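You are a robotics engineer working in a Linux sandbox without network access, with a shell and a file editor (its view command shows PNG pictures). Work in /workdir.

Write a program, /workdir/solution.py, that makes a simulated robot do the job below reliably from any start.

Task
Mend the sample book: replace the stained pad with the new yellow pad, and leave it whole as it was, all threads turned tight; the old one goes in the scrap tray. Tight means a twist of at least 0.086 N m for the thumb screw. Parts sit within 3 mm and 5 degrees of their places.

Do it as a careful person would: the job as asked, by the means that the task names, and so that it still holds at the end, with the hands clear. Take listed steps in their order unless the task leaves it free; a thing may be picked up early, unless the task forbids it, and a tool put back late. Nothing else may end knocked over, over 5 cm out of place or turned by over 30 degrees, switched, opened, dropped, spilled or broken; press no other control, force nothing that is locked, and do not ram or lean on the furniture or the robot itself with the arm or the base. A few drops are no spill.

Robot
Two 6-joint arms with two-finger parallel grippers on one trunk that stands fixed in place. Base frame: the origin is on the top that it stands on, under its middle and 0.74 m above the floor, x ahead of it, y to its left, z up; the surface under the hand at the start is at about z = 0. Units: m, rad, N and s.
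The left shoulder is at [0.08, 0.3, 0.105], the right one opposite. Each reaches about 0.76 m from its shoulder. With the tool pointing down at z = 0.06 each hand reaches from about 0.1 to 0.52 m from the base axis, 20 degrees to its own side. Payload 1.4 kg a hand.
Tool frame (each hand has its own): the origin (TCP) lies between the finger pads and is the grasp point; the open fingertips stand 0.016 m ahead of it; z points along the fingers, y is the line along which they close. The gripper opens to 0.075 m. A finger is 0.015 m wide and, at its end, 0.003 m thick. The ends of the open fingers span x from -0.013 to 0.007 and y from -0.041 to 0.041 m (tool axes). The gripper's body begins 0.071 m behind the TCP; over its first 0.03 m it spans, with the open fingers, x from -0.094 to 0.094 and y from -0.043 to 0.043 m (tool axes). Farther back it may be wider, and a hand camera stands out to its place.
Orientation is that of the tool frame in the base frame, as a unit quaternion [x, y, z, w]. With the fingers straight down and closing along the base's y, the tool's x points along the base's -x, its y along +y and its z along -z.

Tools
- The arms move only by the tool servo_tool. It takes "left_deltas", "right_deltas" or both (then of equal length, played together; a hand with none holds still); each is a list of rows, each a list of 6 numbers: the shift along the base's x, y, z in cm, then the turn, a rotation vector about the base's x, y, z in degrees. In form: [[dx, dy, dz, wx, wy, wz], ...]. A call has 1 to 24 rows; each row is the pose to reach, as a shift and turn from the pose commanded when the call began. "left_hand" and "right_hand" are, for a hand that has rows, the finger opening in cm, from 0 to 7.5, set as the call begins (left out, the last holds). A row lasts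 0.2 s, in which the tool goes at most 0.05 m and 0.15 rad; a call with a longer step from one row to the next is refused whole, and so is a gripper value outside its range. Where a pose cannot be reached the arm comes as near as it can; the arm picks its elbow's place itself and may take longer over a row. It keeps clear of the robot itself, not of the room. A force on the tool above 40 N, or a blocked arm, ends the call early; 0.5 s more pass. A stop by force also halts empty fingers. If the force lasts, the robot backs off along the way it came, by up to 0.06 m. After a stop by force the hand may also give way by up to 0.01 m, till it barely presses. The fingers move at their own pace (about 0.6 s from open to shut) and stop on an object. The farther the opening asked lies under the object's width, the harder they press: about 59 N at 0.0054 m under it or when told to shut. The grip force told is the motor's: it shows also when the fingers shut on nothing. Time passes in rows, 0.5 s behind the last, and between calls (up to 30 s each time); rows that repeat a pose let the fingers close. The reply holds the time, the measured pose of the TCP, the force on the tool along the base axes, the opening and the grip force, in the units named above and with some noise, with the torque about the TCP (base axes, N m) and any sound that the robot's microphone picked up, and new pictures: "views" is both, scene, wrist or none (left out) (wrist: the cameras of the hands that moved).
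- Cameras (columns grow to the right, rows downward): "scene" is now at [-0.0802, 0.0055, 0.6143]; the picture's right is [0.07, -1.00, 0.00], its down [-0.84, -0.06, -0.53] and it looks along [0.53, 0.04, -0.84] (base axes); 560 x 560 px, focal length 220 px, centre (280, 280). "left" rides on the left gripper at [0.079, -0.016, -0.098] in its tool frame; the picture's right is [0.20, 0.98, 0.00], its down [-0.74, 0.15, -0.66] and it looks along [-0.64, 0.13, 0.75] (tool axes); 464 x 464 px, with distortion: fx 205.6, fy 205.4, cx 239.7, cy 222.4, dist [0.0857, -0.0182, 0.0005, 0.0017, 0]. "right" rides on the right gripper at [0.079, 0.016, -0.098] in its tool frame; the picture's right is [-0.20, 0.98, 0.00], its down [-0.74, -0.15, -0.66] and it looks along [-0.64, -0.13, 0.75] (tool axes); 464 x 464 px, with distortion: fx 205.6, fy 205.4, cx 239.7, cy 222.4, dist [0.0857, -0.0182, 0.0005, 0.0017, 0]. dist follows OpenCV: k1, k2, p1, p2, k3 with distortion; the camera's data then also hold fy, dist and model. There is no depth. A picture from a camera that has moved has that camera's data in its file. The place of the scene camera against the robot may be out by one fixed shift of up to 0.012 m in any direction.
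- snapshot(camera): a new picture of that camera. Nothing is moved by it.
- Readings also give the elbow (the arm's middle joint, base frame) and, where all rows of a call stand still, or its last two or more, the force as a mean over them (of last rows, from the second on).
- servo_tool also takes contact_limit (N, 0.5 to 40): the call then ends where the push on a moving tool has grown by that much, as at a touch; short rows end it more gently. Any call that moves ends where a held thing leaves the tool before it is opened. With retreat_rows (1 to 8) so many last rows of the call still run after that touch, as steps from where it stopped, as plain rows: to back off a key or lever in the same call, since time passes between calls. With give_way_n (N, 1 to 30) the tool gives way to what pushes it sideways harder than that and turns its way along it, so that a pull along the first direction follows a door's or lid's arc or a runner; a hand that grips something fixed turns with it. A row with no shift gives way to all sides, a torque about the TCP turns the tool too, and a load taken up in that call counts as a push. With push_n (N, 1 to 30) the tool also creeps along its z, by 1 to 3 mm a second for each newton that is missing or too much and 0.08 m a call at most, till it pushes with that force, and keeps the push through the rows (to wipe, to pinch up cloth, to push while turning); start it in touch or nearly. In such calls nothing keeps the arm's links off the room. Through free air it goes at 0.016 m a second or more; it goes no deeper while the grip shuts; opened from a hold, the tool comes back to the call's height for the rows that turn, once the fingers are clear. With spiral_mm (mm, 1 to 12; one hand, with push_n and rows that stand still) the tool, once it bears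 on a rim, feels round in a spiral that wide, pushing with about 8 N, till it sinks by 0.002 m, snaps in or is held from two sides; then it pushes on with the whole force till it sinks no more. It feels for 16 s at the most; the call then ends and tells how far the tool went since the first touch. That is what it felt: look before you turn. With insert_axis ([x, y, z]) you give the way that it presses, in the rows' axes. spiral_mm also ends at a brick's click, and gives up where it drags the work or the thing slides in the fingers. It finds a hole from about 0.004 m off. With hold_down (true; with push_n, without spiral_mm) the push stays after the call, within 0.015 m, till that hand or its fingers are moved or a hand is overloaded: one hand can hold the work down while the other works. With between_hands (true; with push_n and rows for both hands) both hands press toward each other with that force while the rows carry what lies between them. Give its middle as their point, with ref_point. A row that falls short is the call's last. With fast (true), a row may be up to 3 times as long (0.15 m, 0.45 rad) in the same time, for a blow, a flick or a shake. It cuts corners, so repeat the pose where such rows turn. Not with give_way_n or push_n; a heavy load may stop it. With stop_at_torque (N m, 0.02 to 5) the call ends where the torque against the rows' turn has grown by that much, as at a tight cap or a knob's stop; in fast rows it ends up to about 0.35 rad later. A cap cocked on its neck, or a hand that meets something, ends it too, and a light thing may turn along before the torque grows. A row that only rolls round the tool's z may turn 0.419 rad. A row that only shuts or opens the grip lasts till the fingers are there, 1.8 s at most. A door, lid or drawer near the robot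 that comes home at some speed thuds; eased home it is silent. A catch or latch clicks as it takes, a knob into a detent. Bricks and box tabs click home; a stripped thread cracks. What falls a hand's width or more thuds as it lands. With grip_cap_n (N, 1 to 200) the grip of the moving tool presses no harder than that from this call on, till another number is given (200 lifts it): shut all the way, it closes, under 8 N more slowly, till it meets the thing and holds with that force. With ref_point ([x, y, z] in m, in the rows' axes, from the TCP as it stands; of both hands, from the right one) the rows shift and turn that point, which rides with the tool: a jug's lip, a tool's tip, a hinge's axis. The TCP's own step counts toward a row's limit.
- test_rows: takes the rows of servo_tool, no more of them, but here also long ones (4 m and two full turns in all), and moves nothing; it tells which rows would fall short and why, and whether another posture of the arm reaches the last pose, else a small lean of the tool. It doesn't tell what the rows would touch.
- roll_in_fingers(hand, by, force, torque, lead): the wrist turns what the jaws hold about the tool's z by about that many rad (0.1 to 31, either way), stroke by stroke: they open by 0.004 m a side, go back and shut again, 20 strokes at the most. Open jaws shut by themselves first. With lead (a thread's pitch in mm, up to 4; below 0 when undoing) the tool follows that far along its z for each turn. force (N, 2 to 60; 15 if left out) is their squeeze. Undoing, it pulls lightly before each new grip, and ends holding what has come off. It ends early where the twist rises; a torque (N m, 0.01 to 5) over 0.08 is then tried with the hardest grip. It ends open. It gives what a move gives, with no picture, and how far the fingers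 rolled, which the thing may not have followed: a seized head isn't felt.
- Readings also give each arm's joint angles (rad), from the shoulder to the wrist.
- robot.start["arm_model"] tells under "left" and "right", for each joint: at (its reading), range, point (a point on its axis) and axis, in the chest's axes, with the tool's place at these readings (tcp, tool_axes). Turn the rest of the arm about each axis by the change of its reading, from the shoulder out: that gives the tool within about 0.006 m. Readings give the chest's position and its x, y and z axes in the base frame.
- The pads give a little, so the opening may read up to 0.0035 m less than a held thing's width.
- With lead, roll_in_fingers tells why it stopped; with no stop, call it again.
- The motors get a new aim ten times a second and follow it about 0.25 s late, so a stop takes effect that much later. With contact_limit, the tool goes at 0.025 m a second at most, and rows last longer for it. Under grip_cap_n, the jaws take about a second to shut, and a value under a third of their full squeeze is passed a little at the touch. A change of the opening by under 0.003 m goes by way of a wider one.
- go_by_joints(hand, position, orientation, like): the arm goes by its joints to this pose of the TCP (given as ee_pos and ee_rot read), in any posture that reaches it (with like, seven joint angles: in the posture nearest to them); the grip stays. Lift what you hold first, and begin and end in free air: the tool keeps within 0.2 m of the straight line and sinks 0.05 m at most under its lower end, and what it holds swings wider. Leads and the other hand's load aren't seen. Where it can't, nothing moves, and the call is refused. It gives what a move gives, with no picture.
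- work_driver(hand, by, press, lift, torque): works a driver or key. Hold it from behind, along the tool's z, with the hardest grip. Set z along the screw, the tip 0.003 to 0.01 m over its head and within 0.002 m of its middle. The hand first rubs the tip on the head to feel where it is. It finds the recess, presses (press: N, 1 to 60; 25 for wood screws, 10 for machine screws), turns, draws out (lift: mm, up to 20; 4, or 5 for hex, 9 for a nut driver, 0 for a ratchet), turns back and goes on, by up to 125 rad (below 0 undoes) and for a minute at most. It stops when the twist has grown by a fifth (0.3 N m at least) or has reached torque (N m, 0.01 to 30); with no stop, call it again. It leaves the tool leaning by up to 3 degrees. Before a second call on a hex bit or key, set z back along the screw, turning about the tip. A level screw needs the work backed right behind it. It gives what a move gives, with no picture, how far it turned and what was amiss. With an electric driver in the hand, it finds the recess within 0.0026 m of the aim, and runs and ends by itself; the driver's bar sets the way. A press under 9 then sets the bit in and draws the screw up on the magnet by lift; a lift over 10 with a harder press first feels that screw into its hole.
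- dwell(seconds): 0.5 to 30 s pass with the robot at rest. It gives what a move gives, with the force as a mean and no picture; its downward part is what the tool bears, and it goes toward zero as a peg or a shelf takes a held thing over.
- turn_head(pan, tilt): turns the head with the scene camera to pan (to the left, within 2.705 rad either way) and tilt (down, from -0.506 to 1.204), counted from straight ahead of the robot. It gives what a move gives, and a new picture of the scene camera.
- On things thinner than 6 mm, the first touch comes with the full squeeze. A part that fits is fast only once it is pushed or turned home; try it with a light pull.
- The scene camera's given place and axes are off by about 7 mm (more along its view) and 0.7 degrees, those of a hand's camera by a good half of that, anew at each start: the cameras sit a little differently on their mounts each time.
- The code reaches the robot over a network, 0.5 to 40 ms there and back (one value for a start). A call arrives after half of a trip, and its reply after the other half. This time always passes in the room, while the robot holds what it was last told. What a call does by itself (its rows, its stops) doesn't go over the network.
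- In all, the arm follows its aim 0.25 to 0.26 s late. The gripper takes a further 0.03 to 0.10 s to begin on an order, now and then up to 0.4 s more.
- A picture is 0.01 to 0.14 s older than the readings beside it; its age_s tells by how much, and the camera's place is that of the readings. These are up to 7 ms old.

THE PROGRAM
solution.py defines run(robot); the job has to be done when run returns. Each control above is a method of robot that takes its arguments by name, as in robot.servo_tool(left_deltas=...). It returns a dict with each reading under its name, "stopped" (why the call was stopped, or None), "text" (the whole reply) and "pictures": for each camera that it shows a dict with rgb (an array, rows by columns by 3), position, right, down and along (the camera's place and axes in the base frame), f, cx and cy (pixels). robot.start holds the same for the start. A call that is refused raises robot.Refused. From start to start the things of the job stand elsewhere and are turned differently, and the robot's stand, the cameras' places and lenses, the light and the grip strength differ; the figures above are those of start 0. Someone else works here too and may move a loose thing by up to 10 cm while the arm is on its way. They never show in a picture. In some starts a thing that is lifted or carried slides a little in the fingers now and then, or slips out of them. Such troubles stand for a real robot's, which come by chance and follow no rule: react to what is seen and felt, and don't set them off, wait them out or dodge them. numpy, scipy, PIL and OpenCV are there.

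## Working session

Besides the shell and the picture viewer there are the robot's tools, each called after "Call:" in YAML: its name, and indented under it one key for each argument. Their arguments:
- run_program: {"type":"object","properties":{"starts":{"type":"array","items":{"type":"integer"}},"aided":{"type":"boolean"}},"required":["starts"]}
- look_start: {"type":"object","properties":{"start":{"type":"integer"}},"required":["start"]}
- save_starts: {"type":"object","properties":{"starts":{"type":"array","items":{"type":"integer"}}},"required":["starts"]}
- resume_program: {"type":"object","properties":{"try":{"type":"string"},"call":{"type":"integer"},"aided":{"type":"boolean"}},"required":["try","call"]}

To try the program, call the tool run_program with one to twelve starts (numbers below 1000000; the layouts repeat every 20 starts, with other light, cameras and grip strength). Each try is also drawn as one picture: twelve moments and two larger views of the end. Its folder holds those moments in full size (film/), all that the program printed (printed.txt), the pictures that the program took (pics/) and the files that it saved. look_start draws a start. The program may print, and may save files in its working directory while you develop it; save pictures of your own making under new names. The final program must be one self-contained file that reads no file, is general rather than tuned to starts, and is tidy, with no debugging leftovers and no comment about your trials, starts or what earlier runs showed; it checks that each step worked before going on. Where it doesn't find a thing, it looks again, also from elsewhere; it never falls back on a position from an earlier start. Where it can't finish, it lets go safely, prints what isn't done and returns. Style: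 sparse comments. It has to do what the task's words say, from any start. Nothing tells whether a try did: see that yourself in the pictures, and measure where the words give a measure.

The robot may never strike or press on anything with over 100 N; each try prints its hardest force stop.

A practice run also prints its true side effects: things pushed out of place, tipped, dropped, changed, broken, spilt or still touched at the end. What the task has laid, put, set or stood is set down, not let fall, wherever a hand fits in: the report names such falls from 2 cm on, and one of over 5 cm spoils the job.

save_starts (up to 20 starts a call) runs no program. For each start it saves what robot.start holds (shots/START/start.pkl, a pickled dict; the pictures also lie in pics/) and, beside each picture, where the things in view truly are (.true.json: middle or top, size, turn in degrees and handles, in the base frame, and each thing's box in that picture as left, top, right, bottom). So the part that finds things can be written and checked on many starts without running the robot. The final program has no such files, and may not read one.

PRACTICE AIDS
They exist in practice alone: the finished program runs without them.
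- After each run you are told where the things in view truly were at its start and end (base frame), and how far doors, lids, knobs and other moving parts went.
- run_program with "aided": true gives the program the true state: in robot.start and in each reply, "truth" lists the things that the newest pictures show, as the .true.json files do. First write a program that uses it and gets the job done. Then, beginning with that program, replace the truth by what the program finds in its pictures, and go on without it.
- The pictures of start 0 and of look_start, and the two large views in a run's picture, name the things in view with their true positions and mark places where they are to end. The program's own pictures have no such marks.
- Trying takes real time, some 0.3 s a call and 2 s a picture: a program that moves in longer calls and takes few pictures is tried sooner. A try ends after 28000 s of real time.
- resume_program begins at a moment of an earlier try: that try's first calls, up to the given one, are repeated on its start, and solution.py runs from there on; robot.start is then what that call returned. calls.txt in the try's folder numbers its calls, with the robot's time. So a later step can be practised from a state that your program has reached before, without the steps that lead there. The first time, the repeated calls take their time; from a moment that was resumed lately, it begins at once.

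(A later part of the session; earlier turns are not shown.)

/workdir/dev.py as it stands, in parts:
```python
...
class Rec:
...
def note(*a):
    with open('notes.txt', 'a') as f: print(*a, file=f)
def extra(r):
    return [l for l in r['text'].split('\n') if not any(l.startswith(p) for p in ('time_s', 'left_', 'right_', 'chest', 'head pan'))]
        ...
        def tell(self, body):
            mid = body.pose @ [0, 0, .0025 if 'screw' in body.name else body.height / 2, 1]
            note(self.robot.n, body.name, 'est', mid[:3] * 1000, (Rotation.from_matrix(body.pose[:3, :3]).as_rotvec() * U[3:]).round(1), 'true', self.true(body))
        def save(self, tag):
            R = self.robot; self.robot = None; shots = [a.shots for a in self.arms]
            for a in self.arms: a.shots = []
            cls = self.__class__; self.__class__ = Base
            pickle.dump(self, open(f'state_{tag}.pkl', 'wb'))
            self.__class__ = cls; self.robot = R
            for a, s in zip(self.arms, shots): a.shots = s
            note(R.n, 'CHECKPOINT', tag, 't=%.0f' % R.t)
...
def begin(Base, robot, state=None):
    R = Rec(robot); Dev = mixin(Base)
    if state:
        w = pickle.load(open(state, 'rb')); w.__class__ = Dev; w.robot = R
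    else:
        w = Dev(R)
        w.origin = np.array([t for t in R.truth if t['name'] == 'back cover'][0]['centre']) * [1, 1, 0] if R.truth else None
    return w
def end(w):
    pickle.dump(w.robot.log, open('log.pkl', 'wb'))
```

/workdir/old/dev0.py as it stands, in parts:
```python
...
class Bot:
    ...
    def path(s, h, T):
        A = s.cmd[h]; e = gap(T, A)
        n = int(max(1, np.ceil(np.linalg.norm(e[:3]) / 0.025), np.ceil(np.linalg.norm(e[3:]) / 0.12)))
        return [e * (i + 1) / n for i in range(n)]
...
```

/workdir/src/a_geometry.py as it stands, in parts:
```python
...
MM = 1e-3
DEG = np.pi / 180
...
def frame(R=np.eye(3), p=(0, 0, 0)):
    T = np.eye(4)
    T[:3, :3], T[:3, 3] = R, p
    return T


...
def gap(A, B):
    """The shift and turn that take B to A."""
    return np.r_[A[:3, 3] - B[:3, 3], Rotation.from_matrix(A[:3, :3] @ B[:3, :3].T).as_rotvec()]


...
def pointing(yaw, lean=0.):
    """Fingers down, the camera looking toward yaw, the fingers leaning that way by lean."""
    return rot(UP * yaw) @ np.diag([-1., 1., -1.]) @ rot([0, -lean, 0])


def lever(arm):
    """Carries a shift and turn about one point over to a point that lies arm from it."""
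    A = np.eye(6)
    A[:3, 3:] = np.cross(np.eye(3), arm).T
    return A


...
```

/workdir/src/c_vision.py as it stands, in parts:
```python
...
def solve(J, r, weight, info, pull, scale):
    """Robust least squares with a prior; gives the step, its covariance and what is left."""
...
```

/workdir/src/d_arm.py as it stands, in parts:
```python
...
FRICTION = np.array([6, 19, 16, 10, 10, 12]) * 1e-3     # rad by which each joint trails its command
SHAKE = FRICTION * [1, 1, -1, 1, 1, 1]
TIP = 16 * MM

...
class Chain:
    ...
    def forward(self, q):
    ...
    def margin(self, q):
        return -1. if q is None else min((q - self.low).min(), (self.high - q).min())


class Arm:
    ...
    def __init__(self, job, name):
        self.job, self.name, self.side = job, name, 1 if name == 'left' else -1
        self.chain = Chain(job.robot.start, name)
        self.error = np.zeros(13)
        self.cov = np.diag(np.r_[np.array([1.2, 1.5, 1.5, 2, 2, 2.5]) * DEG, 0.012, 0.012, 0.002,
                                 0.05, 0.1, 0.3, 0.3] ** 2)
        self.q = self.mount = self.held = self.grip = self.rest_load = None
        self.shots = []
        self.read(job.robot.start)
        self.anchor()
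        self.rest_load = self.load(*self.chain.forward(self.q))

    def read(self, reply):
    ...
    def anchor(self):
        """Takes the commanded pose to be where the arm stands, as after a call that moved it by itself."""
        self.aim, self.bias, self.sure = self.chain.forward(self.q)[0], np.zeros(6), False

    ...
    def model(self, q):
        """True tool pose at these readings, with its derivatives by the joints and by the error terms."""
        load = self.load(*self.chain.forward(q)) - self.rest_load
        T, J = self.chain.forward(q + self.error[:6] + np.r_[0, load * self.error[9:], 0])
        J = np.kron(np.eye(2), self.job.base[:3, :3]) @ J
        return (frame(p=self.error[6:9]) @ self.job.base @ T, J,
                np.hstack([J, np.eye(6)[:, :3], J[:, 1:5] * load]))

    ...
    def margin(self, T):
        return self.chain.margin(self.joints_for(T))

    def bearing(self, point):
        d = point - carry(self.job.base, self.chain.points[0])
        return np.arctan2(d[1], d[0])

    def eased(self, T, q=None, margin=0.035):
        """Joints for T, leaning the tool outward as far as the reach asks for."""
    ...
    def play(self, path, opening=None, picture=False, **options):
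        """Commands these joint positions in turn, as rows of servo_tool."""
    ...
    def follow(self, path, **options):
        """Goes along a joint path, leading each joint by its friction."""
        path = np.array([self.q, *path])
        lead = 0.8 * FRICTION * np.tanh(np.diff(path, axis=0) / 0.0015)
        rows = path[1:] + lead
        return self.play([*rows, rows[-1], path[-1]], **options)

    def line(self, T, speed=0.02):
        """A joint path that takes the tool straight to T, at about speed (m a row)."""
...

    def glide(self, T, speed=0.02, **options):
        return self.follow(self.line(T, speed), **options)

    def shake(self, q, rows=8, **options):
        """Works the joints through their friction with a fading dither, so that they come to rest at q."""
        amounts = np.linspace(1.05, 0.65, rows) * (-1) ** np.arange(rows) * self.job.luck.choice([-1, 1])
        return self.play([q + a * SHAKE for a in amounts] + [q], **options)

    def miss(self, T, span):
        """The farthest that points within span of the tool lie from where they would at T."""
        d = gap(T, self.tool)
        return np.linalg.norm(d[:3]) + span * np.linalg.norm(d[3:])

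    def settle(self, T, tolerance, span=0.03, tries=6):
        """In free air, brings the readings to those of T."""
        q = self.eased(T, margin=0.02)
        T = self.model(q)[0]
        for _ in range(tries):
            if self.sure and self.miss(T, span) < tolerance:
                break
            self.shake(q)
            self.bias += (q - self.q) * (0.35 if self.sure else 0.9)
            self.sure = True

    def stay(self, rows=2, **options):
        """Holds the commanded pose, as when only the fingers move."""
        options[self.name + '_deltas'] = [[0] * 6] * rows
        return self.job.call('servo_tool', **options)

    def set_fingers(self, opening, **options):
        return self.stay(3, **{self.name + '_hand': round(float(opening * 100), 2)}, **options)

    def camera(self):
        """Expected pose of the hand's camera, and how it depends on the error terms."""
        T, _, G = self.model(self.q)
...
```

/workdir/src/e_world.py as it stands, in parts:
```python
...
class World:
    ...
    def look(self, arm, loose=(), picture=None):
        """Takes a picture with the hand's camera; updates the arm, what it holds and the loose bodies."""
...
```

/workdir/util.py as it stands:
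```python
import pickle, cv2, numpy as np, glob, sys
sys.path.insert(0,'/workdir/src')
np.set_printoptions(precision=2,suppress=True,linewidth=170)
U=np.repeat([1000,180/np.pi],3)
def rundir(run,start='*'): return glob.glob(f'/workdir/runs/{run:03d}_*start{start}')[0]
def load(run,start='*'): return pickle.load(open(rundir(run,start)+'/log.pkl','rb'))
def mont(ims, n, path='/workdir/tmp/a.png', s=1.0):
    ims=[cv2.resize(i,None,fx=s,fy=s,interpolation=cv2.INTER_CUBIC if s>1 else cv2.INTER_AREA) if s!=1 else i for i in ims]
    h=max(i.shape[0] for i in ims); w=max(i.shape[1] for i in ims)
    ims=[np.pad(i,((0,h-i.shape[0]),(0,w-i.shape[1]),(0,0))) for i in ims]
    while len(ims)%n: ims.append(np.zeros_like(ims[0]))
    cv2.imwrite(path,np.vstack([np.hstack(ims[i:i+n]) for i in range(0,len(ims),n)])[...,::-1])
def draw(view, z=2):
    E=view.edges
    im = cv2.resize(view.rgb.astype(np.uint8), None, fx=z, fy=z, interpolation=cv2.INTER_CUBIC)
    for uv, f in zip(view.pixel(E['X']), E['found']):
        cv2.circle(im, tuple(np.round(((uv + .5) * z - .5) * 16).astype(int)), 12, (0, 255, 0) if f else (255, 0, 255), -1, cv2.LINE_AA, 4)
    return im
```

View /workdir/tmp/a.png

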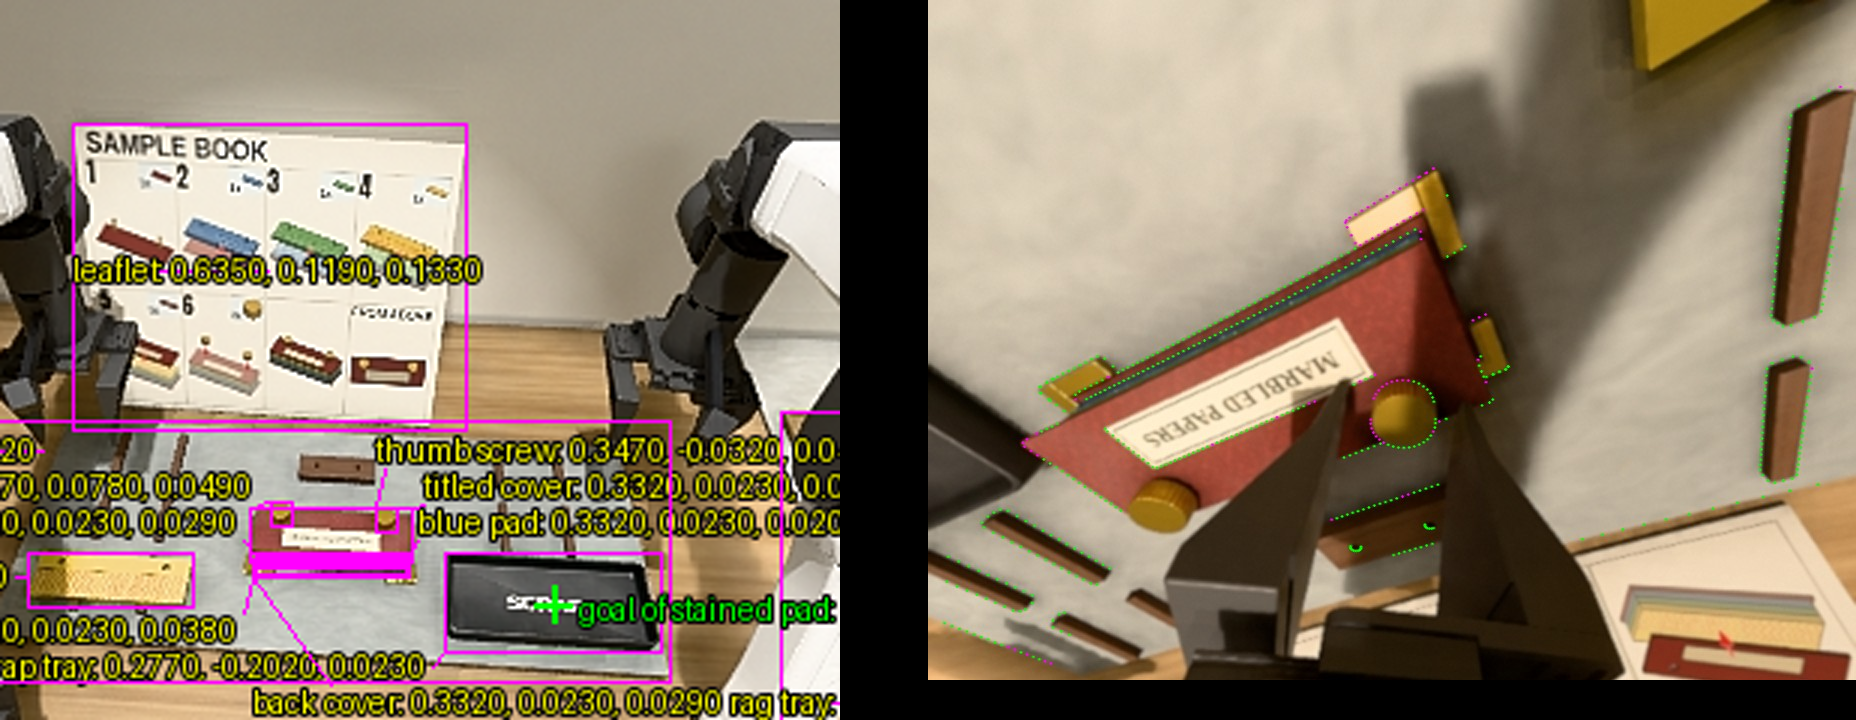

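```bash
cd /workdir && cat > solution.py <<'EOF'
import sys; sys.path.insert(0, '/workdir')
from dev import *
from e_world import *
def run(robot):
    w = begin(World, robot, '/workdir/runs/008_start1/state_grip.pkl'); t0 = time.time()
    out = []
    try:
        a = w.left
        s = w.screws[0]
        yaw = a.bearing(s.pose[:3, 3])
        T = frame(pointing(yaw), (0.015, 0.055, 0.085))
        a.glide(T); a.bias[:] = 0
        q = a.eased(T); rng = np.random.default_rng(1)
        for mode in range(4):
            for sg in (np.array([1, 1, -1, 1, 1, 1]), -np.array([1, 1, -1, 1, 1, 1])):
                for k in range(7):
                    d = rng.uniform(-1, 1, 6) * 0.003
                    back = q - sg * (FRICTION + [0.006, 0.006, 0.012, 0.012][mode])
                    e = q + sg * FRICTION * .9 + d
                    if mode == 0: rows = [back, back, e, e, e, q]
                    if mode == 1: rows = [back, back, q + sg * FRICTION * .5, e - sg * .003, e, e, q]
                    if mode == 2: rows = [back, back, e, e, e, q]
                    if mode == 3: rows = [back, back, e - sg * .011, e - sg * .007, e - sg * .003, e, e, q]
                    a.play(rows)
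                    out.append((mode, sg, d, a.q - q, gap(a.tool, T) * U))
                    note(mode, sg[0], (a.q - q - d) * 1000, gap(a.tool, T)[:3] * 1000)
        note(time.time() - t0, w.robot.t)
    finally:
        end(w); pickle.dump(out, open('out.pkl', 'wb'))
EOF
```

```text
(no output)
```

Call:
resume_program:
  try: "runs/008_start1"
  call: 26
  aided: true

```text
start 1: the program ran to its end; ended at 158 s after 57 calls; force stops 0; side effects: none; picture: runs/009_start1/film.png
truly, at the start (base frame, m): blue pad middle [0.332, 0.023, 0.02], turned -90.0 degrees; green pad middle [0.332, 0.023, 0.029], turned -90.0 degrees; yellow pad middle [0.272, 0.248, 0.025], turned -90.0 degrees; titled cover middle [0.332, 0.023, 0.045], turned -90.0 degrees; thumb screw middle [0.347, 0.078, 0.049], turned -90.0 degrees; thumb screw middle [0.347, -0.032, 0.049], turned -90.0 degrees; stained pad middle [0.332, 0.023, 0.038], turned -90.0 degrees; scrap tray top [0.277, -0.202, 0.016], turned -90.0 degrees; scrap tray middle [0.277, -0.202, 0.023], turned -90.0 degrees; grey work board middle [0.357, 0.023, 0.012], turned -90.0 degrees; back cover middle [0.332, 0.023, 0.029], turned -90.0 degrees; leaflet middle [0.634, 0.02, 0.133], turned -87.0 degrees; blue paste cloth middle [0.282, -0.62, 0.027], its own corners [[0.344, -0.62, 0.015], [0.302, -0.696, 0.006], [0.351, -0.654, 0.006], [0.242, -0.529, 0.001]], 20% lying open; rag tray middle [0.387, -0.632, 0.007], turned -90.0 degrees; yellow duster middle [0.514, -0.643, 0.024], its own corners [[0.421, -0.615, 0.007], [0.455, -0.665, 0.006], [0.565, -0.721, 0.006], [0.52, -0.542, 0.016]], 25% lying open
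truly, at the end (base frame, m): blue pad middle [0.332, 0.023, 0.02], turned -90.0 degrees; green pad middle [0.332, 0.023, 0.029], turned -90.0 degrees; yellow pad middle [0.272, 0.248, 0.025], turned -90.0 degrees; titled cover middle [0.332, 0.023, 0.045], turned -90.0 degrees; thumb screw middle [0.347, 0.078, 0.049], turned -90.0 degrees; thumb screw middle [0.347, -0.032, 0.049], turned -90.0 degrees; stained pad middle [0.332, 0.023, 0.038], turned -90.0 degrees; scrap tray top [0.277, -0.202, 0.016], turned -90.0 degrees; back cover middle [0.332, 0.023, 0.029], turned -90.0 degrees; grey work board middle [0.357, 0.023, 0.012], turned -90.0 degrees; scrap tray middle [0.277, -0.202, 0.023], turned -90.0 degrees; leaflet middle [0.634, 0.02, 0.133], turned -87.0 degrees; blue paste cloth middle [0.282, -0.62, 0.027], its own corners [[0.344, -0.62, 0.015], [0.302, -0.696, 0.006], [0.351, -0.654, 0.006], [0.242, -0.529, 0.001]], 20% lying open; rag tray middle [0.387, -0.632, 0.007], turned -90.0 degrees; yellow duster middle [0.514, -0.643, 0.024], its own corners [[0.421, -0.615, 0.007], [0.455, -0.665, 0.006], [0.565, -0.721, 0.006], [0.52, -0.542, 0.016]], 25% lying open
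```

```bash
cd /workdir && tail -1 runs/009_start1/notes.txt; python3 -c "
from util import *
o=pickle.load(open('runs/009_start1/out.pkl','rb'))
for i in range(0,len(o),7):
    b=o[i:i+7]; r=np.array([x[3]-x[2] for x in b])*1000
    print(b[0][0],b[0][1][0],'mean',r.mean(0),'sd',r.std(0,ddof=1))
"; head -14 runs/009_start1/notes.txt
```

```text
69.70114135742188 157.6
0 1 mean [ 1.17  3.41  7.27 -3.97  0.18 -1.58] sd [2.36 1.7  4.31 2.99 1.62 3.03]
0 -1 mean [-0.51  4.08  1.32  0.42  1.33  0.13] sd [1.7  2.4  4.54 3.12 1.47 3.38]
1 1 mean [-1.22  2.37  4.2  -0.97  0.56 -0.61] sd [1.67 3.41 4.3  3.93 1.75 1.67]
1 -1 mean [-2.58  1.93  2.07  0.19  2.47 -1.78] sd [2.24 1.42 3.94 2.21 1.18 1.81]
2 1 mean [-2.15 -0.82  6.01 -0.72 -1.32 -0.51] sd [2.45 1.55 6.44 4.42 1.32 2.61]
2 -1 mean [ 3.89  6.2   5.61 -2.74  4.81  2.16] sd [2.68 3.6  4.33 3.64 0.99 1.99]
3 1 mean [-2.97 -1.35  6.78 -4.22 -1.8  -1.14] sd [1.3  1.51 5.   3.34 1.84 1.67]
3 -1 mean [ 3.86  6.14  3.68 -0.03  2.77  1.62] sd [1.56 3.13 4.18 3.07 0.85 1.39]
0 1 [ 1.8   1.02  7.28 -3.61  0.29  1.49] [-1.44  0.05 -2.35]
0 1 [ 0.33  4.08  4.59 -1.65 -0.89  0.96] [-0.66 -0.46 -2.4 ]
0 1 [ 4.13  1.97  7.4  -4.22  2.17  1.9 ] [-1.17 -0.56 -2.74]
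0 1 [ 3.5   5.01  8.38 -4.51  1.28 -1.92] [-1.2   0.38 -3.51]
0 1 [-2.95  2.51  2.76  0.78  1.7  -3.81] [-0.52  0.48 -1.95]
0 1 [ 0.16  5.8   4.53 -6.01 -2.04 -5.28] [-0.4   0.07 -2.46]
0 1 [ 1.19  3.5  15.93 -8.58 -1.28 -4.43] [-0.71  1.31 -4.98]
0 -1 [-0.85  5.12 -2.92  2.41  1.18 -5.23] [-0.06  0.65 -0.95]
0 -1 [-0.97  1.3  -0.29  1.03  3.49 -0.94] [ 0.09  1.62 -1.13]
0 -1 [ 1.5   6.99  1.19 -0.13  0.03  1.07] [-0.83  1.25 -2.1 ]
0 -1 [-0.53  6.83  2.61 -1.47 -0.34 -1.13] [-0.07  1.4  -2.03]
0 -1 [ 1.69  3.13 10.62 -5.3   3.14  3.29] [-2.04  1.67 -4.  ]
0 -1 [-1.18  4.05  0.47  2.13  1.29 -1.21] [-0.18  0.02 -1.45]
0 -1 [-3.28  1.13 -2.43  4.25  0.56  5.06] [ 0.14  0.76 -0.74]
```

```bash
cd /workdir && python3 -c "
from util import *
o=pickle.load(open('runs/009_start1/out.pkl','rb'))
X=[];Y=[]
for i in range(0,len(o),7):
    b=o[i:i+7]; d=np.array([x[2] for x in b]); y=np.array([x[3] for x in b])
    X.append(d-d.mean(0)); Y.append(y-y.mean(0))
X=np.vstack(X)*1e3;Y=np.vstack(Y)*1e3
A=np.linalg.lstsq(X,Y,rcond=None)[0]; print(A.T); r=Y-X@A; print(r.std(0)*(56/42)**.5); print(np.corrcoef(r.T))
for x in o: print(x[0],x[1][0],x[2]*1e3,x[3]*1e3)
" | head -60
```

```text
[[ 0.35 -0.25 -0.33  0.02 -0.12 -0.2 ]
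 [-0.02  0.07 -0.13 -0.23 -0.   -0.26]
 [-0.42  0.3   1.    0.55  0.09  0.35]
 [ 0.16 -0.15 -0.16  0.46 -0.05 -0.22]
 [ 0.15 -0.13 -0.33 -0.06  0.49 -0.02]
 [-0.01  0.08 -0.24 -0.13 -0.08  0.46]]
[1.4  1.9  4.75 3.43 1.09 2.14]
[[ 1.    0.21 -0.27  0.19  0.27  0.24]
 [ 0.21  1.   -0.08 -0.11  0.11 -0.13]
 [-0.27 -0.08  1.   -0.85  0.04 -0.12]
 [ 0.19 -0.11 -0.85  1.    0.03  0.11]
 [ 0.27  0.11  0.04  0.03  1.    0.34]
 [ 0.24 -0.13 -0.12  0.11  0.34  1.  ]]
0 1 [ 0.07  2.7  -2.14  2.69 -1.13 -0.46] [ 1.87  3.72  5.14 -0.92 -0.84  1.03]
0 1 [ 1.97 -0.54  0.3  -2.83  1.52  0.23] [ 2.3   3.53  4.89 -4.49  0.63  1.19]
0 1 [-1.02  1.73 -1.18 -0.28 -2.2  -0.58] [ 3.11  3.7   6.22 -4.5  -0.02  1.32]
0 1 [-1.78 -1.43  1.5  -1.32 -0.09  2.88] [ 1.72  3.58  9.88 -5.83  1.2   0.97]
0 1 [ 2.77  1.35  0.25 -1.34 -2.04  2.82] [-0.18  3.86  3.01 -0.56 -0.34 -0.99]
0 1 [ 0.1  -2.3   0.74  1.66  0.68  2.5 ] [ 0.26  3.49  5.27 -4.35 -1.36 -2.78]
0 1 [-2.76  0.17 -0.24 -2.63  0.85  2.12] [ -1.57   3.67  15.69 -11.2   -0.43  -2.31]
0 -1 [ 0.56 -1.44  2.04  0.06  0.07  1.52] [-0.29  3.68 -0.88  2.46  1.24 -3.71]
0 -1 [-2.11  1.92  1.1   1.72 -1.85  1.81] [-3.09  3.22  0.81  2.76  1.64  0.87]
0 -1 [-1.85 -2.51  2.13  2.17  2.26 -0.17] [-0.35  4.48  3.32  2.04  2.29  0.9 ]
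0 -1 [-1.36 -2.96  0.87  1.32  2.01 -1.31] [-1.88  3.87  3.49 -0.15  1.67 -2.43]
0 -1 [-1.71  0.84  1.83  2.78 -2.1  -0.11] [-0.02  3.96 12.45 -2.52  1.04  3.19]
0 -1 [ 2.37 -0.46  0.54 -2.85  1.04  2.51] [ 1.19  3.59  1.01 -0.72  2.33  1.31]
0 -1 [ 1.96  2.31  0.96 -1.53  1.61 -1.73] [-1.31  3.44 -1.46  2.73  2.17  3.33]
1 1 [ 1.99 -2.62  1.95 -2.01 -0.75 -1.1 ] [ 1.38  3.94 -2.2   3.86  1.33 -0.58]
1 1 [ 1.15 -1.93 -0.62 -2.97 -1.43 -0.47] [ 0.14  3.2   6.01 -2.63  1.14  1.28]
1 1 [-2.36  0.8  -0.72  1.35  0.92 -0.41] [-0.9   3.26  6.19 -2.17 -0.15 -3.94]
1 1 [ 2.2   0.79  1.86 -0.95  0.26 -1.82] [-1.36  3.44  8.52 -5.04 -0.95 -3.48]
1 1 [ 2.98 -1.54 -1.46 -2.56 -1.45  1.58] [ 0.    2.3   6.66 -7.58  1.09  1.05]
1 1 [ 1.19 -2.23 -0.74 -0.47  0.99 -0.26] [-0.16 -2.86  2.7  -2.94  0.81 -0.97]
1 1 [ 0.52  2.04  1.36 -0.81 -0.31 -0.79] [ 0.02 -1.36  3.13  1.26 -1.08 -0.9 ]
1 -1 [-2.34 -1.78 -1.3  -1.12 -1.12  0.46] [-2.7   1.72  0.94 -0.57  0.68 -2.55]
1 -1 [2.83 1.65 1.75 1.56 0.58 2.51] [-1.39  1.55 -0.32  3.33  1.28  1.34]
1 -1 [ 1.14  0.   -2.54 -0.07 -1.72 -2.2 ] [-1.08  3.27 -4.16  1.66  2.26 -0.71]
1 -1 [ 0.04  1.71 -1.23  1.61  0.15 -2.11] [-2.98  2.21  1.19  2.22  1.63 -2.68]
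1 -1 [ 2.79 -0.59 -1.23  2.08 -2.25  1.4 ] [-2.29  2.32  1.59  1.31  1.17 -1.15]
1 -1 [-1.87 -0.65 -1.61  2.05 -0.66  2.85] [-0.81  1.61  8.22 -2.3   2.42 -0.5 ]
1 -1 [ 0.75  1.16  0.13 -1.15 -0.63  2.65] [-3.46  2.33  0.97  0.68  2.19 -0.69]
2 1 [-1.79  2.93  1.55 -0.84  0.85 -0.71] [-4.89  2.3  10.62 -5.66 -1.1  -2.46]
2 1 [-0.71  0.02 -2.9  -0.04  2.83 -1.29] [-1.59  1.68  2.96 -0.95  0.96 -3.57]
2 1 [ 1.49 -0.34 -1.74  2.43 -2.9  -1.18] [-1.54 -0.67  1.25  4.49 -2.2  -4.08]
2 1 [ 2.99 -1.43  2.09  0.63  1.84  0.78] [-2.9  -2.2  18.9  -7.21 -0.6  -1.01]
2 1 [-0.82  1.56 -2.84 -0.32 -0.77 -0.14] [-0.77 -1.28  2.81 -0.85 -0.26  3.46]
2 1 [-2.23 -1.66  0.37 -0.67  1.75  0.63] [-0.92 -1.83 -4.27  4.56 -0.36  3.49]
2 1 [ 2.17  1.39  0.61 -1.27  1.7  -1.49] [-1.38 -1.27  6.91  0.51 -0.36 -2.78]
2 -1 [-2.55  2.78  0.24  1.64  0.18  0.67] [-1.21  3.94 10.32 -2.42  3.89 -0.57]
2 -1 [-2.8  -1.88  1.05  0.42 -2.05  2.71] [-0.55 -0.06 10.06 -0.69  2.18  3.53]
2 -1 [-2.07  0.06 -2.14  1.3  -1.34 -2.2 ] [ 4.76  7.05 -0.56  2.4   4.63  1.2 ]
2 -1 [-2.72 -1.95 -1.85  0.22 -0.29  2.74] [ 3.38  6.58 -3.54  2.88  4.11  4.28]
2 -1 [ 2.72  1.78  1.03  2.07  2.63 -2.86] [ 2.72  7.46  7.36 -3.85  6.45  1.15]
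2 -1 [-2.29 -0.84 -2.44  0.6  -1.44 -1.41] [ 3.75 10.17  2.64 -4.59  4.41  2.96]
2 -1 [-1.27 -2.41  1.45  0.9   0.64 -2.8 ] [ 3.36  5.78 10.31 -5.74  6.35 -0.58]
3 1 [-0.42  1.11 -2.06 -0.69 -2.88 -2.51] [-3.32  0.03  6.66 -5.37 -4.84 -3.29]
3 1 [-1.7  -0.51 -0.22  2.31 -1.1  -2.87] [-2.38  0.45  6.    0.36 -4.66 -5.27]
3 1 [ 1.96 -2.63 -2.44  2.78  1.52 -0.97] [-1.22 -4.13  4.45 -0.78  1.99 -0.75]
3 1 [-2.21 -0.68 -0.96  2.25 -0.49 -2.51] [-4.5  -4.07  4.49 -2.25 -3.07 -0.87]
3 1 [ 2.56  0.73 -2.3  -2.32 -0.2  -2.45] [-0.31  0.82 -5.37 -1.   -0.83 -3.89]
```

```bash
cd /workdir && cat > solution.py <<'EOF'
import sys; sys.path.insert(0, '/workdir')
from dev import *
from e_world import *
def run(robot):
    w = begin(World, robot, '/workdir/runs/008_start1/state_grip.pkl'); t0 = time.time()
    out = []
    try:
        a = w.left
        s = w.screws[0]
        yaw = a.bearing(s.pose[:3, 3])
        T = frame(pointing(yaw), (0.015, 0.055, 0.085))
        a.glide(T); a.bias[:] = 0
        q0 = a.eased(T); rng = np.random.default_rng(1)
        for hold in (1, 2):
            thr = np.array([FRICTION, FRICTION]) * .9
            for k in range(8):
                q = q0 + rng.uniform(-1, 1, 6) * 0.008
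                for it in range(9):
                    e = q - a.q; act = np.abs(e) > 0.0012
                    if not act.any(): break
                    sg = np.sign(e); i = (sg > 0).astype(int); J = np.arange(6)
                    before = a.q.copy(); mid = (thr[1] - thr[0]) / 2
                    c = np.where(act, before + sg * thr[i, J] + .8 * e, before + mid)
                    a.play([c] * hold + [np.where(act, q, before) + mid])
                    m = (a.q - before) * sg
                    out.append((hold, k, it, e, act, c - before, a.q - before))
                    thr[i, J] += act * 0.4 * np.where(m < 0.0004, np.maximum(.8 * np.abs(e), .003), .8 * np.abs(e) - m)
                note(hold, k, it, (q - a.q) * 1000, thr.ravel() * 1000)
        note(time.time() - t0, w.robot.t)
    finally:
        end(w); pickle.dump(out, open('out.pkl', 'wb'))
EOF
```

```text
(no output)
```

Call:
resume_program:
  try: "runs/008_start1"
  call: 26
  aided: true

```text
start 1: the program ran to its end; ended at 189 s after 133 calls; force stops 0; side effects: none; picture: runs/010_start1/film.png
truly, at the start (base frame, m): blue pad middle [0.332, 0.023, 0.02], turned -90.0 degrees; green pad middle [0.332, 0.023, 0.029], turned -90.0 degrees; yellow pad middle [0.272, 0.248, 0.025], turned -90.0 degrees; titled cover middle [0.332, 0.023, 0.045], turned -90.0 degrees; thumb screw middle [0.347, 0.078, 0.049], turned -90.0 degrees; thumb screw middle [0.347, -0.032, 0.049], turned -90.0 degrees; stained pad middle [0.332, 0.023, 0.038], turned -90.0 degrees; scrap tray top [0.277, -0.202, 0.016], turned -90.0 degrees; scrap tray middle [0.277, -0.202, 0.023], turned -90.0 degrees; grey work board middle [0.357, 0.023, 0.012], turned -90.0 degrees; back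 cover middle [0.332, 0.023, 0.029], turned -90.0 degrees; leaflet middle [0.634, 0.02, 0.133], turned -87.0 degrees; blue paste cloth middle [0.282, -0.62, 0.027], its own corners [[0.344, -0.62, 0.015], [0.302, -0.696, 0.006], [0.351, -0.654, 0.006], [0.242, -0.529, 0.001]], 20% lying open; rag tray middle [0.387, -0.632, 0.007], turned -90.0 degrees; yellow duster middle [0.514, -0.643, 0.024], its own corners [[0.421, -0.615, 0.007], [0.455, -0.665, 0.006], [0.565, -0.721, 0.006], [0.52, -0.542, 0.016]], 25% lying open
truly, at the end (base frame, m): blue pad middle [0.332, 0.023, 0.02], turned -90.0 degrees; green pad middle [0.332, 0.023, 0.029], turned -90.0 degrees; yellow pad middle [0.272, 0.248, 0.025], turned -90.0 degrees; titled cover middle [0.332, 0.023, 0.045], turned -90.0 degrees; thumb screw middle [0.347, 0.078, 0.049], turned -90.0 degrees; thumb screw middle [0.347, -0.032, 0.049], turned -90.0 degrees; stained pad middle [0.332, 0.023, 0.038], turned -90.0 degrees; scrap tray top [0.277, -0.202, 0.016], turned -90.0 degrees; back cover middle [0.332, 0.023, 0.029], turned -90.0 degrees; grey work board middle [0.357, 0.023, 0.012], turned -90.0 degrees; scrap tray middle [0.277, -0.202, 0.023], turned -90.0 degrees; leaflet middle [0.634, 0.02, 0.133], turned -87.0 degrees; blue paste cloth middle [0.282, -0.62, 0.027], its own corners [[0.344, -0.62, 0.015], [0.302, -0.696, 0.006], [0.351, -0.654, 0.006], [0.242, -0.529, 0.001]], 20% lying open; rag tray middle [0.387, -0.632, 0.007], turned -90.0 degrees; yellow duster middle [0.514, -0.643, 0.024], its own corners [[0.421, -0.615, 0.007], [0.455, -0.665, 0.006], [0.565, -0.721, 0.006], [0.52, -0.542, 0.016]], 25% lying open
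```

```bash
cd /workdir && cat runs/010_start1/notes.txt; python3 -c "
from util import *
o=pickle.load(open('runs/010_start1/out.pkl','rb'))
im=np.full((640,1500,3),255,np.uint8)
for r in o:
  for j in range(6):
    x=int(125+250*j+r[5][j]*3000); y=int(160+320*(r[0]-1)-r[6][j]*8000)
    cv2.circle(im,(x,y),2,(255,0,0) if r[4][j] else (0,0,255),-1)
for j in range(6):
  for h in (0,1):
    cv2.line(im,(10+250*j,160+320*h),(240+250*j,160+320*h),(0,0,0))
    for t in range(-3,4): cv2.line(im,(125+250*j+30*t,157+320*h),(125+250*j+30*t,163+320*h),(0,0,0))
    for t in range(-3,4): cv2.line(im,(122+250*j,160+320*h+40*t),(128+250*j,160+320*h+40*t),(0,0,0))
mont([im],1)"
```

```text
1 0 6 [-0.86  0.26 -0.41  0.07 -0.02 -0.54] [ 6.98 17.1  22.58  9.   14.5  10.88  5.4  17.1  14.4  11.48  9.   10.8 ]
1 1 8 [-0.32 -0.94 -0.37 -0.2   0.04 -0.9 ] [ 6.98 32.41 22.58  8.14 14.5  10.88  7.94 17.1  19.96 10.72 16.23 10.44]
1 2 8 [-0.75 -0.6   9.9   0.1   1.93 -1.32] [ 7.99 32.41 26.24  8.14 18.32 10.88  7.94 27.73 23.18  9.87 16.23 10.44]
1 3 8 [-2.09  1.26 -1.    1.2   0.81 -2.15] [10.99 36.11 27.92  7.51 18.32 10.98  9.08 32.53 23.39 14.31 16.76 20.18]
1 4 6 [ 0.43  0.23 -0.1   0.85 -0.51 -0.55] [11.29 36.11 27.33  7.51 18.37 11.35  8.31 35.51 23.39 14.82 16.76 20.18]
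1 5 8 [ 1.37  0.98  1.03 -3.62  0.23  0.4 ] [15.48 41.49 27.86 11.12 18.37 17.96  8.31 35.51 21.99 16.69 16.73 20.18]
1 6 7 [-0.38  0.73 -0.21  0.41  0.15 -0.59] [12.9  41.49 32.46 10.01 18.37 18.08 10.47 39.97 21.99 16.69 16.73 19.03]
1 7 8 [-1.88 -0.62  0.26 -1.15 -0.95 -0.05] [12.85 39.98 35.66  9.44 19.79 18.78 12.16 37.73 21.64 17.34 16.73 19.03]
2 0 7 [ 0.1  -0.43 -0.7  -0.46 -0.63  0.81] [10.11 17.1  16.68 10.46 12.67 10.8   5.4  20.69 14.4   9.8   9.   10.96]
2 1 8 [ 0.45  0.54 -2.56  1.05  0.08  0.26] [10.11 19.93 24.36 10.46 12.67 15.1   5.43 26.32 13.92 11.78 10.88 12.26]
2 2 7 [ 1.19 -0.94 -0.48 -0.45 -0.45  0.42] [10.11 20.13 25.49  6.78 12.67 13.94  7.86 26.32 13.92 10.58 10.88 12.1 ]
2 3 8 [  0.59   1.02 -13.67  -0.96  -0.81   0.32] [10.11 26.01 25.49  9.28 13.88 12.8   9.19 24.5  14.13  9.32 10.88 13.03]
2 4 8 [ 3.06 -1.27 -1.88  4.2   0.37  0.5 ] [10.11 27.15 21.56 11.71 13.88 12.8  11.19 24.5  14.5  10.41 13.   14.22]
2 5 8 [ 0.46 -0.63 -0.59  0.4   1.38 -0.44] [10.2  27.2  21.56 11.71 12.13 13.36 10.3  23.97 14.5  10.34 12.33 14.22]
2 6 8 [-0.62  1.06 -1.38 -0.37 -1.58  0.78] [10.28 24.06 22.85 11.91 16.44 11.24 11.36 27.35 11.14 10.34 12.51 12.13]
2 7 8 [-1.56  1.63  4.42 -2.05  0.22 -2.29] [11.17 26.88 18.29 10.48 15.72 11.18 10.63 27.76 11.12  7.45 12.65 13.83]
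101.22843790054321 188.8
```

View /workdir/tmp/a.png

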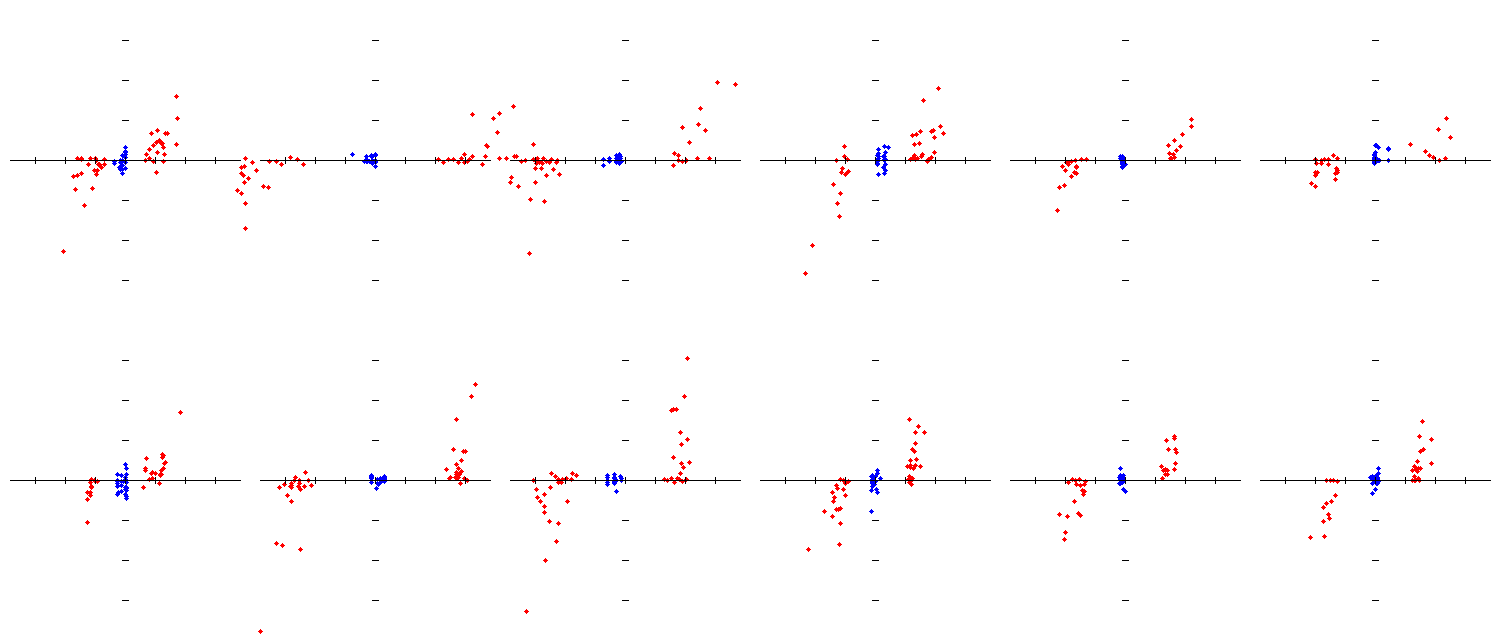

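```bash
cd /workdir && python3 - <<'EOF'
s=open('src/d_arm.py').read()
s=s.replace("""SHAKE = FRICTION * [1, 1, -1, 1, 1, 1]
""","""PULSE = np.array([7, 32, 22, 10, 14, 14]) * 1e-3       # rad of a one-row pulse at which each joint breaks loose
COARSE = np.array([250, 200, 500, 60, 60, 60])          # per rad: how much rather the other joints make a correction
""")
s=s.replace("""        self.shots = []
        self.read""","""        self.shots, self.pulse, self.bias = [], np.array([PULSE, PULSE]), np.zeros(6)
        self.read""")
s=s.replace("self.aim, self.bias, self.sure = self.chain.forward(self.q)[0], np.zeros(6), False","self.aim = self.chain.forward(self.q)[0]")
a=s.index("    def glide("); b=s.index("    def stay(")
s=s[:a]+'''    def glide(self, T, speed=0.02, **options):
        """Goes straight to T through free air, and learns from where it lands how the arm sags."""
        path = self.line(T, speed)
        went = np.abs(path[-1] - self.q) > 0.01
        reply = self.follow(path, **options)
        self.bias += 0.25 * went * (path[-1] - self.q).clip(-0.015, 0.015)
        return reply

    def trim(self, T, tolerance, offset=np.eye(4), tries=12):
        """Brings the frame at offset from the tool to T by short pulses; tolerance is in mm and degrees."""
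        weight = 1 / (np.array(tolerance) * np.repeat([MM, DEG], 3))
        for _ in range(tries):
            tool, J, _ = self.model(self.q)
            miss = gap(T, tool @ offset) * weight
            if np.abs(miss).max() < 1:
                return True
            J = lever(tool[:3, :3] @ offset[:3, 3]) @ J * weight[:, None]
            free = np.ones(6, bool)
            for _ in range(3):
                A = J * free
                step = np.linalg.solve(A.T @ A + np.diag((COARSE * 0.3) ** 2), A.T @ miss)
                ahead = np.where(step > 0, self.chain.high - self.q, self.q - self.chain.low)
                free &= (np.linalg.norm(J * step, axis=0) > 0.4) & (np.abs(step) > PULSE / 25) & (ahead > 0.02)
            if not free.any():
                break
            before, way, size = self.q, np.sign(step) * free, np.abs(step).clip(0, 0.02)
            which = (way > 0).astype(int), np.arange(6)
            self.play([before + way * (self.pulse[which] + 1.2 * size), before + way * size])
            went = (self.q - before) * way
            self.pulse[which] += free * np.where(went < 0.0005, 0.15 * PULSE, 0.5 * (size - went).clip(-0.01, 0.004))
            self.pulse = self.pulse.clip(0.3 * PULSE, 2 * PULSE)
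        return False

'''+s[b:]
open('src/d_arm.py','w').write(s)
EOF
cat > solution.py <<'EOF'
import sys; sys.path.insert(0, '/workdir')
from dev import *
from e_world import *
def run(robot):
    w = begin(World, robot, '/workdir/runs/008_start1/state_grip.pkl'); t0 = time.time()
    try:
        a = w.left; a.pulse = np.array([PULSE, PULSE]); a.bias[:] = 0
        s = w.screws[0]
        b = a.bearing(s.pose[:3, 3])
        note([(y, round(a.margin(frame(pointing(b + y * DEG), (0.015, 0.055, 0.07))), 2)) for y in range(-120, 121, 20)])
        y0, y1 = b - 60 * DEG, b + 60 * DEG
        def arc(ya, yb, z0, z1):
            path = [a.q]; n = int(abs(yb - ya) / 0.11) + 2
            for t in np.arange(1, n + 1) / n:
                path.append(a.eased(frame(pointing(ya + t * (yb - ya)), (0.015, 0.055, z0 + t * (z1 - z0))), path[-1], 0.02))
            return path[1:]
        z = 0.068
        a.follow(arc(b, y0, z, z), opening=0.036)
        for k in range(7):
            T = frame(pointing(y0), (0.015, 0.055, z))
            note('back', gap(a.tool, T) * U)
            w.look(a, [s, w.cover]); w.tell(s)
            z = 0.068 + s.pose[2, 3] - 0.047; T = frame(pointing(y0), (0.015, 0.055, z))
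            n = w.robot.n; ok = a.trim(T, (.7, .7, 1.5, 2, 2, 5)); note('trim', ok, w.robot.n - n, gap(a.tool, T) * U)
            r = a.set_fingers(0, grip_cap_n=20); note('grip', a.opening, r['left_gripper_force'], gap(a.tool, T) * U, w.robot.t)
            r = a.follow(arc(y0, y1, z - .001, z - .001)); T1 = frame(pointing(y1), (0.015, 0.055, z))
            note('turned', a.opening, gap(a.tool, T1) * U, r['left_ft_torque'], extra(r), w.robot.t)
            w.look(a, [s, w.cover]); w.tell(s); w.tell(w.cover)
            w.save(f's{k}')
            a.set_fingers(0.036)
            a.follow(arc(y1, y0, z, z))
        note(time.time() - t0, w.robot.t)
    finally:
        end(w)
EOF
```

```text
(no output)
```

Call:
resume_program:
  try: "runs/008_start1"
  call: 26
  aided: true

```text
start 1: the program ran to its end; ended at 176 s after 75 calls; force stops 0; side effects: samples front is still touched; picture: runs/011_start1/film.png
truly, at the start (base frame, m): blue pad middle [0.332, 0.023, 0.02], turned -90.0 degrees; green pad middle [0.332, 0.023, 0.029], turned -90.0 degrees; yellow pad middle [0.272, 0.248, 0.025], turned -90.0 degrees; titled cover middle [0.332, 0.023, 0.045], turned -90.0 degrees; thumb screw middle [0.347, 0.078, 0.049], turned -90.0 degrees; thumb screw middle [0.347, -0.032, 0.049], turned -90.0 degrees; stained pad middle [0.332, 0.023, 0.038], turned -90.0 degrees; scrap tray top [0.277, -0.202, 0.016], turned -90.0 degrees; scrap tray middle [0.277, -0.202, 0.023], turned -90.0 degrees; grey work board middle [0.357, 0.023, 0.012], turned -90.0 degrees; back cover middle [0.332, 0.023, 0.029], turned -90.0 degrees; leaflet middle [0.634, 0.02, 0.133], turned -87.0 degrees; blue paste cloth middle [0.282, -0.62, 0.027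], its own corners [[0.344, -0.62, 0.015], [0.302, -0.696, 0.006], [0.351, -0.654, 0.006], [0.242, -0.529, 0.001]], 20% lying open; rag tray middle [0.387, -0.632, 0.007], turned -90.0 degrees; yellow duster middle [0.514, -0.643, 0.024], its own corners [[0.421, -0.615, 0.007], [0.455, -0.665, 0.006], [0.565, -0.721, 0.006], [0.52, -0.542, 0.016]], 25% lying open
truly, at the end (base frame, m): blue pad middle [0.332, 0.022, 0.02], turned -90.0 degrees; green pad middle [0.332, 0.022, 0.029], turned -90.0 degrees; yellow pad middle [0.272, 0.248, 0.025], turned -90.0 degrees; titled cover middle [0.332, 0.022, 0.045], turned -90.0 degrees; thumb screw middle [0.346, 0.077, 0.051], turned 19.0 degrees; thumb screw middle [0.347, -0.033, 0.049], turned -90.0 degrees; stained pad middle [0.332, 0.022, 0.038], turned -90.0 degrees; scrap tray top [0.277, -0.202, 0.016], turned -90.0 degrees; back cover middle [0.332, 0.022, 0.029], turned -90.0 degrees; grey work board middle [0.357, 0.023, 0.012], turned -90.0 degrees; scrap tray middle [0.277, -0.202, 0.023], turned -90.0 degrees; leaflet middle [0.634, 0.02, 0.133], turned -87.0 degrees; blue paste cloth middle [0.282, -0.62, 0.027], its own corners [[0.344, -0.62, 0.015], [0.302, -0.696, 0.006], [0.351, -0.654, 0.006], [0.242, -0.529, 0.001]], 20% lying open; rag tray middle [0.387, -0.632, 0.007], turned -90.0 degrees; yellow duster middle [0.514, -0.643, 0.024], its own corners [[0.421, -0.615, 0.007], [0.455, -0.665, 0.006], [0.565, -0.721, 0.006], [0.52, -0.542, 0.016]], 25% lying open
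```

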